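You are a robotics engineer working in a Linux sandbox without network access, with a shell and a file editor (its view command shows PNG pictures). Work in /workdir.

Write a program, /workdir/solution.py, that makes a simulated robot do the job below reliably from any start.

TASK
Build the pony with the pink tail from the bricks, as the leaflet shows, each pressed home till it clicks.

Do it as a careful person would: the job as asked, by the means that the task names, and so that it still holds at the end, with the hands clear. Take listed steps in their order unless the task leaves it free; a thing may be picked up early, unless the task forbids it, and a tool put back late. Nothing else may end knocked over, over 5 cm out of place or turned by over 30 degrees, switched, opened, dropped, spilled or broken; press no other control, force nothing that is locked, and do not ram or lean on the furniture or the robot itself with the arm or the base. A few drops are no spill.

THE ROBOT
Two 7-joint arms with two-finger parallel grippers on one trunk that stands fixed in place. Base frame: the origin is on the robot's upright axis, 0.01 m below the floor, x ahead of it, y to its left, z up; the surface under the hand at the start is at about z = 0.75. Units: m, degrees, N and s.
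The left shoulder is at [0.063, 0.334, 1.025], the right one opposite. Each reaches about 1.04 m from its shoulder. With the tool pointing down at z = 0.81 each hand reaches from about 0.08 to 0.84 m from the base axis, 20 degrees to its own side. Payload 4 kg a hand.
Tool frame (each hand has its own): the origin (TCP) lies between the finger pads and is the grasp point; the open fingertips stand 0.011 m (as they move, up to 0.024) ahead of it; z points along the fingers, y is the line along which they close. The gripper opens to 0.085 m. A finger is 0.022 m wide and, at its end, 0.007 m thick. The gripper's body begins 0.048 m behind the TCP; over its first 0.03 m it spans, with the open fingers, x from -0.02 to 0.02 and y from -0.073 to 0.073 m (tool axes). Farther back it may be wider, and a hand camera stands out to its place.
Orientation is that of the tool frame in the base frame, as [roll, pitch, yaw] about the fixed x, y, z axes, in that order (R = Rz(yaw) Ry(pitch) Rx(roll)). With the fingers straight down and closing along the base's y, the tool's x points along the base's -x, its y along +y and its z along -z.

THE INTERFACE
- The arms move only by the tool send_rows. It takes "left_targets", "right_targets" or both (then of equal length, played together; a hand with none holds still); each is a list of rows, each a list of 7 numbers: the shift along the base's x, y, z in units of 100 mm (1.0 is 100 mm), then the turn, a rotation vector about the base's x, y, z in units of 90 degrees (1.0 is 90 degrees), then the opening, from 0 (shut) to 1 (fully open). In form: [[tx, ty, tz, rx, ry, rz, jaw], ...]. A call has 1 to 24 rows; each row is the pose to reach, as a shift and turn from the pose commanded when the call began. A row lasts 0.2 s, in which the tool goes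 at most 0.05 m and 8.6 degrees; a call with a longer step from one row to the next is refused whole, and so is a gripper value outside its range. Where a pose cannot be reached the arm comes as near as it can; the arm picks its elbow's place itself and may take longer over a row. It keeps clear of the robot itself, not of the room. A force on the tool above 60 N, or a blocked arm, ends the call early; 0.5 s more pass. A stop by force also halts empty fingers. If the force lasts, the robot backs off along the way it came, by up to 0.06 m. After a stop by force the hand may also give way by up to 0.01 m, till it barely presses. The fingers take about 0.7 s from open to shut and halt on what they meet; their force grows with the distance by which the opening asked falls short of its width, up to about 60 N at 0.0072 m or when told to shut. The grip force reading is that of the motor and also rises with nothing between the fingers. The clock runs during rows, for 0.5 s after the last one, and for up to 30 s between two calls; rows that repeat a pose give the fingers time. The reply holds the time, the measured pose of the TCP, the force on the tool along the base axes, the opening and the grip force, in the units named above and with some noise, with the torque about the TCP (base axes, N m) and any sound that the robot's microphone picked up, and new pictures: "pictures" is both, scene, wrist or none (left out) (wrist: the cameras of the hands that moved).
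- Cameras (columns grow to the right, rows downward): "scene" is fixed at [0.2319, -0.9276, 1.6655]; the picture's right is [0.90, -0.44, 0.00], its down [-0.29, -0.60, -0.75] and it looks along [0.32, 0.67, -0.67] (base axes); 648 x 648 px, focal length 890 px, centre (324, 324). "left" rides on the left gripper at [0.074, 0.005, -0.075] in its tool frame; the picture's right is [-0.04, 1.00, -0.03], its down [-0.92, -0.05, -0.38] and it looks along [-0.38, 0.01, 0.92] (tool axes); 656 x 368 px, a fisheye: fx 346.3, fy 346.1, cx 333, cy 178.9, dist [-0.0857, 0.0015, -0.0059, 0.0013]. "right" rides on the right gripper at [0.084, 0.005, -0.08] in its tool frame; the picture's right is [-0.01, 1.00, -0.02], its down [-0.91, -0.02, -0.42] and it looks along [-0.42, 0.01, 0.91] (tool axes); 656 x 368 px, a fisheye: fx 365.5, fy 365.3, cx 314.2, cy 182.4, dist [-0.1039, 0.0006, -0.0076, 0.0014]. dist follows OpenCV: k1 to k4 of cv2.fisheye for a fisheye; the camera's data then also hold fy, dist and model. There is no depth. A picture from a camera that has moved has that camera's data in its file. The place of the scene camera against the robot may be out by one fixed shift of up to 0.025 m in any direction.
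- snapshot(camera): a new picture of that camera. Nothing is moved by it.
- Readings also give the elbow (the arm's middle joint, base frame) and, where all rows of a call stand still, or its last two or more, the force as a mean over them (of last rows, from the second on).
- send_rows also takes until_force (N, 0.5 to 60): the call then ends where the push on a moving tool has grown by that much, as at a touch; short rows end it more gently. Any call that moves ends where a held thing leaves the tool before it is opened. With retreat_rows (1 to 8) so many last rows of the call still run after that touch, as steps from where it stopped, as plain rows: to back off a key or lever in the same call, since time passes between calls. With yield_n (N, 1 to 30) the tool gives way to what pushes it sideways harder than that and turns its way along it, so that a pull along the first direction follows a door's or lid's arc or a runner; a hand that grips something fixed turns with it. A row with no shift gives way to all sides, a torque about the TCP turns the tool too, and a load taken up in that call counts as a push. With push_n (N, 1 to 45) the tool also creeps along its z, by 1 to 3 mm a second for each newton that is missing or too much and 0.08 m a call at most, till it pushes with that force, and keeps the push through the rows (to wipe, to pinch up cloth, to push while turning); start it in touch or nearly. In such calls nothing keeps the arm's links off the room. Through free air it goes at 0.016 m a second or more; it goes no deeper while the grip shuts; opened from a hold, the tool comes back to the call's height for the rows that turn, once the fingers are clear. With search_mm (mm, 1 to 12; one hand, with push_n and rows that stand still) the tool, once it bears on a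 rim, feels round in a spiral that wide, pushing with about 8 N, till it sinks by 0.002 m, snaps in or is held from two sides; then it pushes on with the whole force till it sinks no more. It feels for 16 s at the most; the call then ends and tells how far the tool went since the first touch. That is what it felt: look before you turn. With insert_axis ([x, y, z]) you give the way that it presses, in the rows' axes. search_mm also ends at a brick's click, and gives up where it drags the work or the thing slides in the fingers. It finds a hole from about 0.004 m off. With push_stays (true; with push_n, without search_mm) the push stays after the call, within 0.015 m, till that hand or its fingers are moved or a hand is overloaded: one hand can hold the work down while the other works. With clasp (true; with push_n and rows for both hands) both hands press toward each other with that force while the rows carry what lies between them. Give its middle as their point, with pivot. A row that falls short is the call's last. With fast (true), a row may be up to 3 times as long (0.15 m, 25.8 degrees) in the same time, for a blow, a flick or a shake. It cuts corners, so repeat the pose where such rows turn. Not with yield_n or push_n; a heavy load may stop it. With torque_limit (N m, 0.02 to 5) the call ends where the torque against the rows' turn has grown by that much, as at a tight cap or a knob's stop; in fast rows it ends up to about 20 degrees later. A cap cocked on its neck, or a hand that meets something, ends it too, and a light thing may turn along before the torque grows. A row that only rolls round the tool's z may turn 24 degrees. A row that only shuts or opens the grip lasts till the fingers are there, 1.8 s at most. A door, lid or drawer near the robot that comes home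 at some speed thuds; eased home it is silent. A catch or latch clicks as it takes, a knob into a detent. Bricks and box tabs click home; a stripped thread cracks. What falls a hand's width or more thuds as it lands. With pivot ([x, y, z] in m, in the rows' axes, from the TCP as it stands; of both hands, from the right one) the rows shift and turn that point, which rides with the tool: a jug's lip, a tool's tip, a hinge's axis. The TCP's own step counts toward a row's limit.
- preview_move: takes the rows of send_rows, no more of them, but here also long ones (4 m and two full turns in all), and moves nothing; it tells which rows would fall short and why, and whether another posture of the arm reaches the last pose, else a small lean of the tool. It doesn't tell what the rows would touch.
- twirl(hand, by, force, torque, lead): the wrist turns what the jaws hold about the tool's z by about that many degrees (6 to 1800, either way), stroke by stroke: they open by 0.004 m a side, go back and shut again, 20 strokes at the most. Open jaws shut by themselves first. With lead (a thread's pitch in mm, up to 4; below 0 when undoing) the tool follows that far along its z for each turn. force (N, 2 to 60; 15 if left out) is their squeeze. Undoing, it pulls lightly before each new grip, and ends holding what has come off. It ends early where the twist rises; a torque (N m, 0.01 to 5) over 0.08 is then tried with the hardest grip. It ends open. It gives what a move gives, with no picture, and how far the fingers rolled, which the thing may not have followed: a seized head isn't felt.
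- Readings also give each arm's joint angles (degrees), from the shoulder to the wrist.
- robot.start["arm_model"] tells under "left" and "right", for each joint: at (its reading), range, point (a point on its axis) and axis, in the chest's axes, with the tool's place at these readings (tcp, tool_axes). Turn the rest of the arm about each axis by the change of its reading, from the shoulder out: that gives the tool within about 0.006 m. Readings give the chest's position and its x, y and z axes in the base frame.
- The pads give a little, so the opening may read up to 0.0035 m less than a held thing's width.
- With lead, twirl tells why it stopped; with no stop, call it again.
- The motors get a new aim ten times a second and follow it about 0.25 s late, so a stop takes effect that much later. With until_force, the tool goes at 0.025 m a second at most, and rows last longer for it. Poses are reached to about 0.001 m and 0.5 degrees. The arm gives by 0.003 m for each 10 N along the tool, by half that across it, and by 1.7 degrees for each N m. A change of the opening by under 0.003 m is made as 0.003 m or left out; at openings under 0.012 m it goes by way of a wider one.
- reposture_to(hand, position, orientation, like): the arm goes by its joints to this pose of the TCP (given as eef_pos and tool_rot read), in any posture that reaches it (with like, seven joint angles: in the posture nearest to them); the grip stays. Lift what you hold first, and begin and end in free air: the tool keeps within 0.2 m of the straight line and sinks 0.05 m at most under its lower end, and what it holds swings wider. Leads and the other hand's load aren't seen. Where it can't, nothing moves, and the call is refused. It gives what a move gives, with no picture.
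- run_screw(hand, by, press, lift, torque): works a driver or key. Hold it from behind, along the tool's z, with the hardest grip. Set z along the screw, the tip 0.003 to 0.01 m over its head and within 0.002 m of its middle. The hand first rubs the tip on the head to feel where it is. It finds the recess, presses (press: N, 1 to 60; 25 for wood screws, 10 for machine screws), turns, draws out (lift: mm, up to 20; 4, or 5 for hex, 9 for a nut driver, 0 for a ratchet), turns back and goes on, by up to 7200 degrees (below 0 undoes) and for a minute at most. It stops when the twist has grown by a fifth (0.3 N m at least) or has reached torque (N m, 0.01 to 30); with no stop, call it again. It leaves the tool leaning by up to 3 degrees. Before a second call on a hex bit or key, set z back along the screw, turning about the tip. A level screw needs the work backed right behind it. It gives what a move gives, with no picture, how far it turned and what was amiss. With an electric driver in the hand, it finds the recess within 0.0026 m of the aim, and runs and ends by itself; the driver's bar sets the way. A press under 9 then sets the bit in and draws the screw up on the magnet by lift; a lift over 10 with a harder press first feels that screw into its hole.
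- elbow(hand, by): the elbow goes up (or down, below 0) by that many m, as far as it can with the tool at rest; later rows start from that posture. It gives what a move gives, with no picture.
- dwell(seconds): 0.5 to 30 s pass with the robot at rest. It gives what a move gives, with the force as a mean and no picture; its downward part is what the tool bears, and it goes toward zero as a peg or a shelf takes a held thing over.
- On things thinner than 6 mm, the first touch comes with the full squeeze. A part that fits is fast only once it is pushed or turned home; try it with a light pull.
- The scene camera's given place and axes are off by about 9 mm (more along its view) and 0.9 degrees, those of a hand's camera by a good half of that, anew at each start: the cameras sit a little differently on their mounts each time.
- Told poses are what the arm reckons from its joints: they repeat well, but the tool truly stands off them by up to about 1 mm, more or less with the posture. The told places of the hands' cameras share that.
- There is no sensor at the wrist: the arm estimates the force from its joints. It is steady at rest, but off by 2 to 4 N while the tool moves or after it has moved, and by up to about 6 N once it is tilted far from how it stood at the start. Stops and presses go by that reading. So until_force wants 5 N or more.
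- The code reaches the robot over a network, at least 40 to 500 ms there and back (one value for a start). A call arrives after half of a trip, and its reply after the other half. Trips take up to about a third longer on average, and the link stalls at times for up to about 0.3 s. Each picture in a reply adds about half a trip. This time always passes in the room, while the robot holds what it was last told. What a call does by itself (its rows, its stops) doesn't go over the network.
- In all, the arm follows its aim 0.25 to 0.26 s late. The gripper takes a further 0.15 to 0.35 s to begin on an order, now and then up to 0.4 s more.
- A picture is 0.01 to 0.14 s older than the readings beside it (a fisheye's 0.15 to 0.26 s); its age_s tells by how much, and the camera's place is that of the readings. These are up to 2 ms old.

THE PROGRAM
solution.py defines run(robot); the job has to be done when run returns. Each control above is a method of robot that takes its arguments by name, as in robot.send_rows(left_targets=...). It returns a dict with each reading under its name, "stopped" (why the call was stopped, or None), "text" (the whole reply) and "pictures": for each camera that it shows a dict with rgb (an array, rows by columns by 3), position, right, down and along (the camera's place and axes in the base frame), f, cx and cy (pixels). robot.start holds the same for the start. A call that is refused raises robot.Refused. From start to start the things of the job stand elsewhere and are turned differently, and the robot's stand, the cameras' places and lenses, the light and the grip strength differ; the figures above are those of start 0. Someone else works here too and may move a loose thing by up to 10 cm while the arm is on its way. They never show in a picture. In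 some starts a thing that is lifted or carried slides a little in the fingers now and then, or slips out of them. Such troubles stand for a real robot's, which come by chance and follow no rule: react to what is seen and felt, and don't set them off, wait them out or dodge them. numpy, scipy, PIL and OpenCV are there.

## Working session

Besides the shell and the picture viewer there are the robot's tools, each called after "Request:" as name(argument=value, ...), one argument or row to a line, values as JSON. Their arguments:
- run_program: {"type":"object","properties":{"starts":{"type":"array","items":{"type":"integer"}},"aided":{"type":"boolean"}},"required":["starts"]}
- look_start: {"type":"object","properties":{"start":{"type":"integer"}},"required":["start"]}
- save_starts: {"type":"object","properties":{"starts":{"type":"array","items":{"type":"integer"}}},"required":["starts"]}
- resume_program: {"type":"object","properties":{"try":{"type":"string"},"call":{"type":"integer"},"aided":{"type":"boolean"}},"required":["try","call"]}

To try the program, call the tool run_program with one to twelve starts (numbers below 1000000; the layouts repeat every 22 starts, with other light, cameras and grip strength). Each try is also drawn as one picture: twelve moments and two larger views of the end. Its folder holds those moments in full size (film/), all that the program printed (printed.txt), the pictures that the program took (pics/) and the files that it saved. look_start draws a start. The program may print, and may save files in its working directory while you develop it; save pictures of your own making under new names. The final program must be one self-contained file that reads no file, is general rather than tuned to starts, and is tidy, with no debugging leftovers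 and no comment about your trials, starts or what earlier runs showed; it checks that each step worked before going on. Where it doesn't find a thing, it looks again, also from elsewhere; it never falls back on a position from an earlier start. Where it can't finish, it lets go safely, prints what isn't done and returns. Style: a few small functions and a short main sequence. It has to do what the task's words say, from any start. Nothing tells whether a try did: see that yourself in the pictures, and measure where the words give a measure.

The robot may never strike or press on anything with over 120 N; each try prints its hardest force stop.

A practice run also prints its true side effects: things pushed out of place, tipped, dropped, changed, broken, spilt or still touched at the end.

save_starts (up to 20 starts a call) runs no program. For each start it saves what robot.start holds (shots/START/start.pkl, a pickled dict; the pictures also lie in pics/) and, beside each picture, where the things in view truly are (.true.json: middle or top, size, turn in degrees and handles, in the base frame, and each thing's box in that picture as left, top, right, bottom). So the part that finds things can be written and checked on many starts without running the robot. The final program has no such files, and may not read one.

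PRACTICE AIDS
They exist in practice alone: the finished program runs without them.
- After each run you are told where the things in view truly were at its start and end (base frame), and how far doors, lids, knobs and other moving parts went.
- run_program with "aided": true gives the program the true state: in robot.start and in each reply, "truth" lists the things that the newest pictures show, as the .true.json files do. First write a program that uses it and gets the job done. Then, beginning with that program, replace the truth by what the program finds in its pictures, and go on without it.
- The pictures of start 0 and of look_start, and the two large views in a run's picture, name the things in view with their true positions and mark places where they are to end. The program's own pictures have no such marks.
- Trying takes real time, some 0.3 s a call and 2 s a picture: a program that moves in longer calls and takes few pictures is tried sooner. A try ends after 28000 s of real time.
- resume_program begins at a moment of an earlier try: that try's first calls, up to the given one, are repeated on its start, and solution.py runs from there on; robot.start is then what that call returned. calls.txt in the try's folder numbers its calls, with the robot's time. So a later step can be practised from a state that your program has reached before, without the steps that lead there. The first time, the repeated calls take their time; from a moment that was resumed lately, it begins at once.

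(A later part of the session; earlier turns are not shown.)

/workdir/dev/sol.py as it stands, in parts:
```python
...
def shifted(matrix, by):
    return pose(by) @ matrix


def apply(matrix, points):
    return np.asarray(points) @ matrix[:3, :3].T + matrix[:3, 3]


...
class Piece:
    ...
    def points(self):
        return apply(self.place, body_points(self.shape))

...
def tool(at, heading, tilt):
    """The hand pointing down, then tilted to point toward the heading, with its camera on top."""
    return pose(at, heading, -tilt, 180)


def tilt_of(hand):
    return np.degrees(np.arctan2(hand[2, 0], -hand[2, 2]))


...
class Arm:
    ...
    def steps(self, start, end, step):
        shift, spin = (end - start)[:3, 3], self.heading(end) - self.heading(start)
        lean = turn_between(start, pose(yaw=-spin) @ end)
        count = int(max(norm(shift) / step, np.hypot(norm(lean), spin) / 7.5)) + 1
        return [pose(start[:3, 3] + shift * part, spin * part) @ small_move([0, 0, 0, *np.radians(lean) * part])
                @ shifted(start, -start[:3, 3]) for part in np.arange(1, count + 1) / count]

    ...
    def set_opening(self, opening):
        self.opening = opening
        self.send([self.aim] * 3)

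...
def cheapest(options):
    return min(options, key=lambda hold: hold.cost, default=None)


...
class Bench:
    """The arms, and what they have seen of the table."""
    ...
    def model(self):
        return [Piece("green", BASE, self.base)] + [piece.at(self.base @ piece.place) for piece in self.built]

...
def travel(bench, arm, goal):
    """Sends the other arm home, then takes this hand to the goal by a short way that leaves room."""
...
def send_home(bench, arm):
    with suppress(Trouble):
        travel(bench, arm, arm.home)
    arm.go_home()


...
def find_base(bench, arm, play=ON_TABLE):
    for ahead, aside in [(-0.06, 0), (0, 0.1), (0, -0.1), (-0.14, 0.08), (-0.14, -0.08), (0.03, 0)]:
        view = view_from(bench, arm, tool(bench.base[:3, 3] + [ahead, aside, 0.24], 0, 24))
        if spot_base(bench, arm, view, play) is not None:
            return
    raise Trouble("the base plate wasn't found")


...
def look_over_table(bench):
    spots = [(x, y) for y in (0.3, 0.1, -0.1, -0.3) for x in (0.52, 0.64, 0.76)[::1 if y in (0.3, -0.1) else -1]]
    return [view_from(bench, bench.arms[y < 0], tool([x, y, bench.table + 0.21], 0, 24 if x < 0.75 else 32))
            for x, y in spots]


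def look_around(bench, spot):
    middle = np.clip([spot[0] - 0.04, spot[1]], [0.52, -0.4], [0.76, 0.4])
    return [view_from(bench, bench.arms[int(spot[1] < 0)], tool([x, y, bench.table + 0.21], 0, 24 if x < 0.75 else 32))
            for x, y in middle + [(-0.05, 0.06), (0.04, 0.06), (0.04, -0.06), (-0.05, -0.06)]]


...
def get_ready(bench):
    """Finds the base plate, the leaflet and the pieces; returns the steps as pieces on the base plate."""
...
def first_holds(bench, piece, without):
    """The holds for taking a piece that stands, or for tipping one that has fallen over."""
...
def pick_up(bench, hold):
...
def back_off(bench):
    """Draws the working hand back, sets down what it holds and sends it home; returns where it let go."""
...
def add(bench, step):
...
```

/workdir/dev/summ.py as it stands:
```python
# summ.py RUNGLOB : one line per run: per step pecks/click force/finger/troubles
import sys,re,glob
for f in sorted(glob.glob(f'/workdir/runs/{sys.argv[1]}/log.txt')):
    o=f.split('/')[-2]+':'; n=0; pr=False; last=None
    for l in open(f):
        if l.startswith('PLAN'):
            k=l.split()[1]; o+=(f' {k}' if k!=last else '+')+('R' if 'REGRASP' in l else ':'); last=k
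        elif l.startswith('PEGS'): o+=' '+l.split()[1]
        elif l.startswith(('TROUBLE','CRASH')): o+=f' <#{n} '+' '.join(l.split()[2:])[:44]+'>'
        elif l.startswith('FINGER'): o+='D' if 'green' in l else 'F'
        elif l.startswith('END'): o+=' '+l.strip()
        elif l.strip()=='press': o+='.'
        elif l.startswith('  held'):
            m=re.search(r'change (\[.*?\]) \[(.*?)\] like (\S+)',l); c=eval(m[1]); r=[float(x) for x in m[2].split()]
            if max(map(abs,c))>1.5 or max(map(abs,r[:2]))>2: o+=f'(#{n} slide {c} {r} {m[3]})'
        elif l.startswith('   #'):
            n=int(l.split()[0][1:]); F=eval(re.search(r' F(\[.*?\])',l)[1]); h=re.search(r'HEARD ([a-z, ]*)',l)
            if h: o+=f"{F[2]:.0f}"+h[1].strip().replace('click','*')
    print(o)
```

```bash
cd /workdir; python dev/summ.py '023_*' | cut -c1-2500; grep -nE 'PLAN|FIND|TROUBLE|CRASH|FINGER|thud' runs/023_start13/log.txt | cut -c1-420
```

```text
023_start13: 0R+R+:.5* 1:..9* 2R+R+:..8* 3:.6* 4:.14* 5R+:.10* 6R+: <#271 pink slope slipped out of the fingers>+R+:.14* 7R+R <#377 white 2x6 brick lies differently>+R <#426 white 2x2 brick lies differently>+R+R+R <#480 white 2x2 brick is no longer where it was>+R+R0pop+R+R+R <#681 fingers missed the white 2x6 brick> <#730 hand gets at the red 1x1 round brick> <#779 hand gets at the red 1x1 round brick> <#828 hand gets at the red 1x1 round brick> <#877 hand gets at the red 1x1 round brick> <#926 hand gets at the red 1x1 round brick> <#926 white 2x6 brick couldn't be put on> END 3787 s 300 pics
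27:FIND effort 1 12 views 360 s 18 of 20 ['white 2x3 brick [648.0, 82.0, 736.0] [0. 0. 1.] 0.67', 'pink slope [698.0, 164.0, 736.0] [ 0.6 -0.  -0.8] 0.88', 'white 2x6 brick [585.0, 127.0, 736.0] [0. 1. 0.] 0.72', 'teal plate [719.0, 227.0, 736.0] [-0. -0.  1.] 0.70', 'purple 2x2 brick [560.0, -13.0, 736.0] [0. 0. 1.] 0.76', 'white 2x2 brick [692.0, -81.0, 736.0] [-0.  0. -1.] 0.91', 'purple 2x2 brick [746.0, -285.0, 
28:PLAN 0 white 2x3 brick | right  az28 tilt18 reach0.620 cost2.1 at[648.0, 82.0, 736.0] up1.00 -> right down az0 tilt18 reach0.522 cost0.3 at[665.0, -196.0, 736.0] up1.00 REGRASP 1 s
39:PLAN 0 pink slope | left pinch az60 tilt18 reach0.640 cost17.3 at[698.0, 164.0, 736.0] up-0.78 -> left down az-60 tilt18 reach0.599 cost0.4 at[601.0, -96.0, 736.0] up-0.78 REGRASP 0 s
52:PLAN 0 pink round brick | left  az-79 tilt34 reach0.590 cost0.8 at[583.0, -177.0, 736.0] up1.00 -> left  az-17 tilt34 reach0.530 cost2.3 at[731.0, 96.0, 742.0] up1.00 final 0 s
77:PLAN 1 purple 2x2 brick | right  az2 tilt34 reach0.446 cost0.7 at[560.0, -13.0, 736.0] up1.00 -> right  az73 tilt34 reach0.649 cost2.5 at[723.0, 66.0, 742.0] up1.00 final 0 s
115:PLAN 2 purple 2x2 brick | right tip az160 tilt-30 reach0.542 cost10.8 at[746.0, -285.0, 736.0] up-1.00 -> right down az60 tilt60 reach0.419 cost3.8 at[596.0, 8.0, 736.0] up0.00 REGRASP 0 s
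142:FIND effort 1 4 views 21 s 1 of 4 ['pink slope [599.0, -97.0, 736.0] [ 0.6  0.  -0.8] 0.63']
179:FIND effort 2 20 views 199 s 3 of 3 ['purple 2x2 brick [594.0, 8.0, 736.0] [-1.  0.  0.] 0.78', 'white slope [687.0, -82.0, 717.0] [ 0.5 -0.1 -0.8] 0.59', 'yellow 1x1 round brick [791.0, 181.0, 736.0] [-1. -0.  0.] 0.71']
180:PLAN 2 purple 2x2 brick | left tip az61 tilt-30 reach0.637 cost6.2 at[594.0, 8.0, 736.0] up0.00 -> left down az0 tilt60 reach0.576 cost4.0 at[583.0, -177.0, 737.0] up1.00 REGRASP 0 s
195:PLAN 2 purple 2x2 brick | left  az0 tilt34 reach0.613 cost0.9 at[583.0, -177.0, 737.0] up1.00 -> left  az-16 tilt34 reach0.544 cost2.3 at[702.0, 4.0, 742.0] up1.00 final 0 s
232:PLAN 3 pink round brick | left  az-62 tilt34 reach0.648 cost1.5 at[726.0, -118.0, 736.0] up1.00 -> left  az-16 tilt34 reach0.530 cost2.3 at[731.0, 96.0, 762.0] up1.00 final 0 s
257:PLAN 4 white 2x2 brick | right  az90 tilt34 reach0.622 cost1.5 at[571.0, 207.0, 736.0] up1.00 -> right  az74 tilt34 reach0.650 cost1.6 at[722.0, 65.0, 762.0] up1.00 final 0 s
285:PLAN 5 white 2x2 brick | left tip az-76 tilt-30 reach0.556 cost5.9 at[554.0, 327.0, 736.0] up-0.00 -> left down az0 tilt60 reach0.576 cost4.0 at[583.0, -177.0, 737.0] up1.00 REGRASP 1 s
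300:PLAN 5 white 2x2 brick | right  az-0 tilt26 reach0.410 cost0.5 at[583.0, -177.0, 737.0] up1.00 -> right  az74 tilt26 reach0.637 cost1.2 at[703.0, 2.0, 762.0] up1.00 final 0 s
325:PLAN 6 pink slope | right tip az-22 tilt60 reach0.357 cost3.7 at[637.0, -311.0, 736.0] up-0.00 -> right down az90 tilt-30 reach0.610 cost5.7 at[583.0, -177.0, 737.0] up1.00 REGRASP 1 s
339:PLAN 6 pink slope | right  az90 tilt34 reach0.520 cost1.9 at[583.0, -177.0, 737.0] up1.00 -> right  az75 tilt34 reach0.669 cost2.0 at[728.0, 94.0, 781.0] up1.00 final 0 s
347:TROUBLE the pink slope slipped out of the fingers
362:FIND effort 1 4 views 7 s 2 of 2 ['pink slope [579.0, -52.0, 736.0] [ 0.6 -0.  -0.8] 0.77', 'pink slope [591.0, -141.0, 736.0] [0. 1. 0.] 0.68']
363:PLAN 6 pink slope | right tip az-53 tilt-30 reach0.629 cost5.7 at[591.0, -141.0, 736.0] up0.00 -> right down az60 tilt60 reach0.408 cost4.2 at[591.0, -141.0, 737.0] up1.00 REGRASP 0 s
377:PLAN 6 pink slope | right  az-30 tilt34 reach0.467 cost1.4 at[591.0, -141.0, 737.0] up1.00 -> right  az75 tilt34 reach0.667 cost1.9 at[726.0, 94.0, 781.0] up1.00 final 0 s
403:PLAN 7 white 2x6 brick | left pinch az-60 tilt18 reach0.490 cost25.1 at[585.0, 127.0, 736.0] up0.00 -> left down az-30 tilt18 reach0.461 cost0.3 at[601.0, 205.0, 736.0] up0.00 REGRASP 0 s
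430:FIND effort 1 4 views 70 s 2 of 4 ['white 2x6 brick [607.0, 208.0, 736.0] [-0.  1.  0.] 0.79', 'red 1x1 round brick [596.0, 195.0, 736.0] [ 0. -0.  1.] 0.68']
465:FIND effort 2 20 views 284 s 2 of 2 ['white 2x3 brick [665.0, -197.0, 736.0] [ 0. -0.  1.] 0.60', 'white slope [701.0, -80.0, 716.0] [ 0.7  0.  -0.7] 0.56']
466:PLAN 7 white 2x6 brick | left pinch az-15 tilt18 reach0.461 cost22.6 at[607.0, 208.0, 736.0] up0.00 -> left down az30 tilt18 reach0.487 cost0.5 at[567.0, 137.0, 736.0] up0.00 REGRASP 0 s
471:TROUBLE the white 2x6 brick lies differently
486:FIND effort 1 4 views 42 s 1 of 3 ['white slope [776.0, 297.0, 736.0] [-0. -1.  0.] 0.50']
521:FIND effort 2 20 views 212 s 2 of 2 ['white 2x3 brick [664.0, -196.0, 736.0] [-0.  0.  1.] 0.61', 'white 2x2 brick [717.0, 66.0, 773.0] [-0.  -0.1 -1. ] 0.44']
522:PLAN 7 white 2x2 brick | right tip az76 tilt60 reach0.604 cost4.8 at[717.0, 66.0, 773.0] up-1.00 -> right down az-60 tilt-30 reach0.657 cost6.7 at[599.0, 33.0, 736.0] up-0.01 REGRASP 0 s
525:TROUBLE the white 2x2 brick lies differently
540:PLAN 7 white 2x2 brick | right pinch az75 tilt34 reach0.643 cost16.9 at[715.0, 58.0, 773.0] up1.00 -> right down az0 tilt34 reach0.394 cost0.7 at[637.0, -311.0, 736.0] up1.00 REGRASP 1 s
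553:PLAN 7 white 2x6 brick | left pinch az-15 tilt18 reach0.461 cost22.9 at[607.0, 208.0, 736.0] up0.00 -> left down az30 tilt18 reach0.485 cost0.5 at[567.0, 137.0, 736.0] up0.00 REGRASP 0 s
580:FIND effort 1 4 views 67 s 2 of 2 ['white 2x6 brick [567.0, 144.0, 736.0] [ 0.  1. -0.] 0.53', 'red 1x1 round brick [568.0, 126.0, 736.0] [-0.  0.  1.] 0.73']
581:PLAN 7 white 2x2 brick | right pinch az0 tilt26 reach0.434 cost24.1 at[637.0, -311.0, 736.0] up1.00 -> right down az60 tilt26 reach0.527 cost0.4 at[599.0, 33.0, 736.0] up1.00 REGRASP 1 s
586:TROUBLE the white 2x2 brick is no longer where it was
601:FIND effort 1 4 views 7 s 0 of 1 []
638:FIND effort 2 20 views 70 s 1 of 1 ['white 2x2 brick [659.0, -206.0, 757.0] [-1.   0.1  0. ] 0.48']
639:PLAN 7 white 2x6 brick | left pinch az15 tilt18 reach0.463 cost22.3 at[567.0, 144.0, 736.0] up-0.00 -> left down az-60 tilt18 reach0.493 cost0.4 at[601.0, 205.0, 736.0] up-0.00 REGRASP 0 s
668:FIND effort 1 4 views 71 s 2 of 3 ['white 2x6 brick [605.0, 210.0, 736.0] [0. 1. 0.] 0.70', 'red 1x1 round brick [587.0, 204.0, 736.0] [0. 0. 1.] 0.73']
707:FIND effort 2 20 views 207 s 2 of 2 ['white 2x3 brick [664.0, -196.0, 736.0] [-0. -0.  1.] 0.66', 'white 2x2 brick [625.0, -314.0, 772.0] [ 0.   0.1 -1. ] 0.50']
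708:PLAN 7 white 2x2 brick | right pinch az0 tilt18 reach0.469 cost17.0 at[625.0, -314.0, 772.0] up-0.99 -> right down az30 tilt18 reach0.553 cost0.3 at[599.0, 33.0, 736.0] up-0.99 REGRASP 0 s
719:PLAN 7 white 2x6 brick | left pinch az-45 tilt18 reach0.477 cost23.1 at[605.0, 210.0, 736.0] up0.00 -> left down az-60 tilt18 reach0.636 cost0.3 at[698.0, 5.0, 736.0] up0.00 REGRASP 0 s
747:FIND effort 1 4 views 40 s 1 of 3 ['white 2x6 brick [704.0, 5.0, 736.0] [0. 1. 0.] 0.73']
782:FIND effort 2 20 views 60 s 2 of 2 ['red 1x1 round brick [685.0, 4.0, 736.0] [0. 0. 1.] 0.64', 'white 2x2 brick [667.0, -176.0, 750.0] [-1.  -0.   0.1] 0.49']
783:PLAN 7 pink slope | left pinch az-60 tilt18 reach0.556 cost17.6 at[579.0, -52.0, 736.0] up-0.78 -> left down az-90 tilt18 reach0.539 cost0.8 at[595.0, 158.0, 736.0] up-0.78 REGRASP 0 s
796:PLAN 7 white 2x6 brick | left pinch az-45 tilt18 reach0.629 cost22.2 at[704.0, 5.0, 736.0] up0.00 -> left down az30 tilt18 reach0.448 cost0.3 at[581.0, 267.0, 736.0] up0.00 REGRASP 0 s
803:TROUBLE the fingers missed the white 2x6 brick
818:FIND effort 1 4 views 58 s 2 of 4 ['white 2x6 brick [703.0, -2.0, 736.0] [0. 1. 0.] 0.72', 'pink slope [601.0, 154.0, 736.0] [ 0.6 -0.  -0.8] 0.80']
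855:FIND effort 2 20 views 63 s 2 of 2 ['red 1x1 round brick [664.0, -1.0, 736.0] [ 0. -0.  1.] 0.72', 'white 2x2 brick [667.0, -176.0, 746.0] [-1. -0. -0.] 0.47']
856:NOPLAN
857:TROUBLE no hand gets at the red 1x1 round brick
872:FIND effort 1 4 views 7 s 0 of 1 []
909:FIND effort 2 20 views 67 s 1 of 1 ['white 2x2 brick [721.0, -78.0, 707.0] [-1.  -0.  -0.1] 0.55']
910:NOPLAN
911:TROUBLE no hand gets at the red 1x1 round brick
926:FIND effort 1 4 views 8 s 0 of 1 []
963:FIND effort 2 20 views 65 s 1 of 1 ['white 2x2 brick [521.0, -10.0, 777.0] [-1.  -0.   0.1] 0.47']
964:NOPLAN
965:TROUBLE no hand gets at the red 1x1 round brick
980:FIND effort 1 4 views 7 s 0 of 1 []
1017:FIND effort 2 20 views 63 s 1 of 1 ['white 2x2 brick [667.0, -177.0, 748.0] [-1.  -0.   0.1] 0.50']
1018:NOPLAN
1019:TROUBLE no hand gets at the red 1x1 round brick
1034:FIND effort 1 4 views 7 s 0 of 1 []
1071:FIND effort 2 20 views 66 s 1 of 1 ['white 2x2 brick [721.0, -78.0, 712.0] [-1.  -0.  -0.1] 0.54']
1072:NOPLAN
1073:TROUBLE no hand gets at the red 1x1 round brick
1074:TROUBLE the white 2x6 brick couldn't be put on
```

View /workdir/runs/023_start13/film.png

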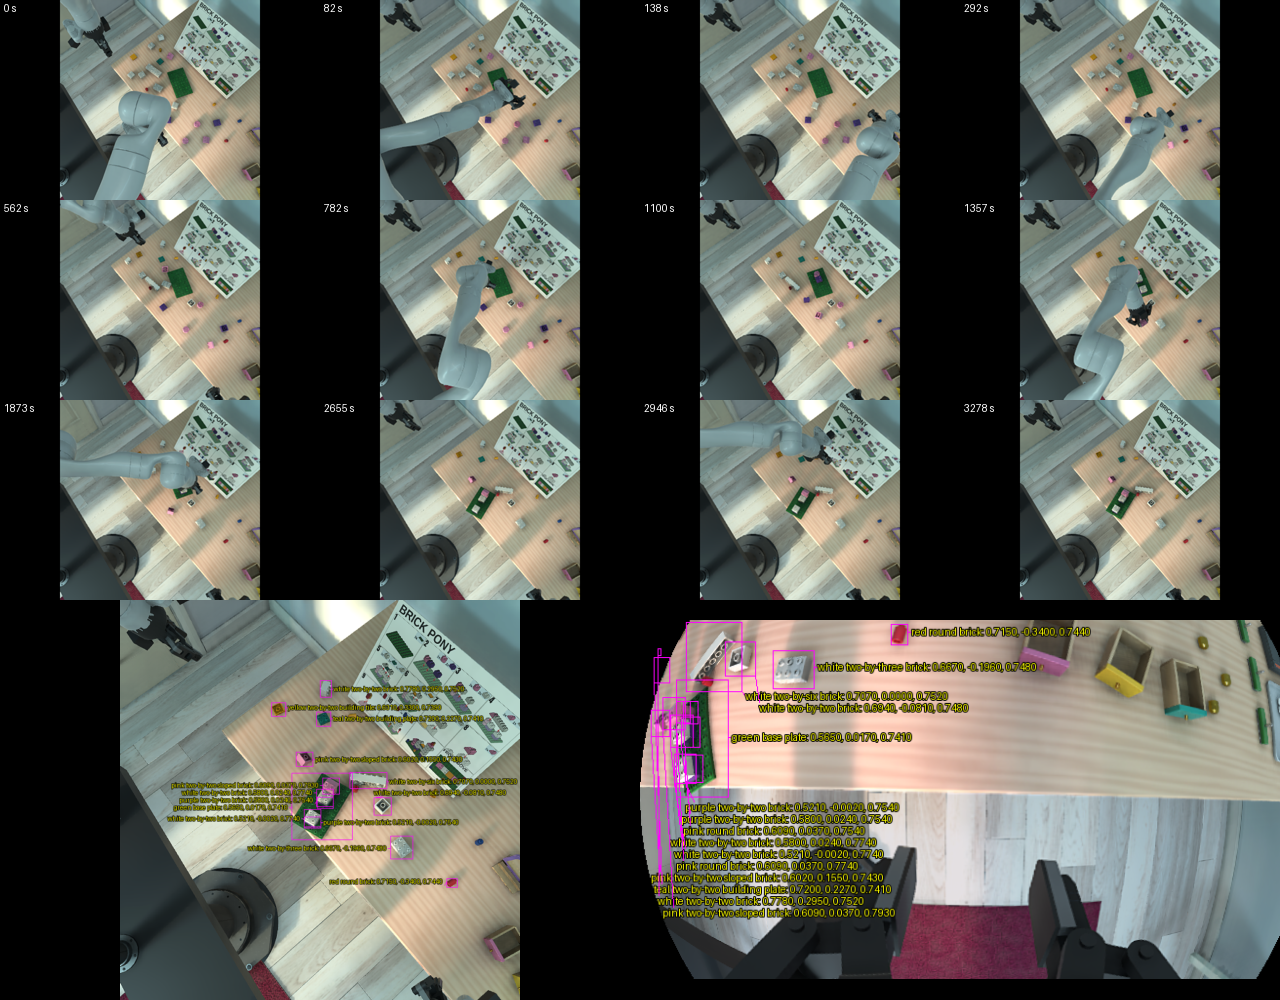

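```bash
cd /workdir && cat > dev/e6.py <<'E'
def run(robot):
    b=Bench(robot); steps=get_ready(b); rng=np.random.default_rng(int(b.base[0,3]*1e6))
    k=int(rng.integers(0,18)); cases=[]
    for st in steps[:k]: add(b,st)
    done=set()
    for st in steps[k:]:
        if len(cases)==3: break
        if st.colour in done: continue
        mine=[p for p in b.loose if p.kind==st.kind]
        h=cheapest(h for p in mine for h in first_holds(b,p,p).values())
        if not h: continue
        arm=h.arm
        try:
            pick_up(b,h)
            top=max(p.points[:,2].max() for p in b.model())
            at=apply(b.base,[rng.uniform(-0.07,0.07),rng.uniform(-0.045,0.0),0]); at[2]=max(top+0.06,b.table+0.1)
            hand=tool(at,0,tilt_of(arm.aim)); hand=shifted(hand,(at-apply(hand,arm.held.middle))*[1,1,0])
            travel(b,arm,hand)
            arm.held=None; arm.set_opening(arm.width+0.01)
        except Trouble as t: print(t); arm.held=None
        done.add(st.colour); n0=LAST['n']
        send_home(b,arm); find_base(b,arm); i=len(PICS)
        look_around(b,b.base[:3,3]); look_over_table(b)
        cases.append(dict(n=n0,pics=(i,len(PICS)),kind=(st.colour,st.shape.name),built=k,known=[(p.colour,p.shape.name,p.place) for p in b.model()+b.loose]))
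        pickle.dump(cases,open('cases.pkl','wb'))
    back_off(b)
E
cat dev/sol.py dev/e6.py dev/dbg.py > solution.py && python -m py_compile solution.py
```

```text
(no output)
```

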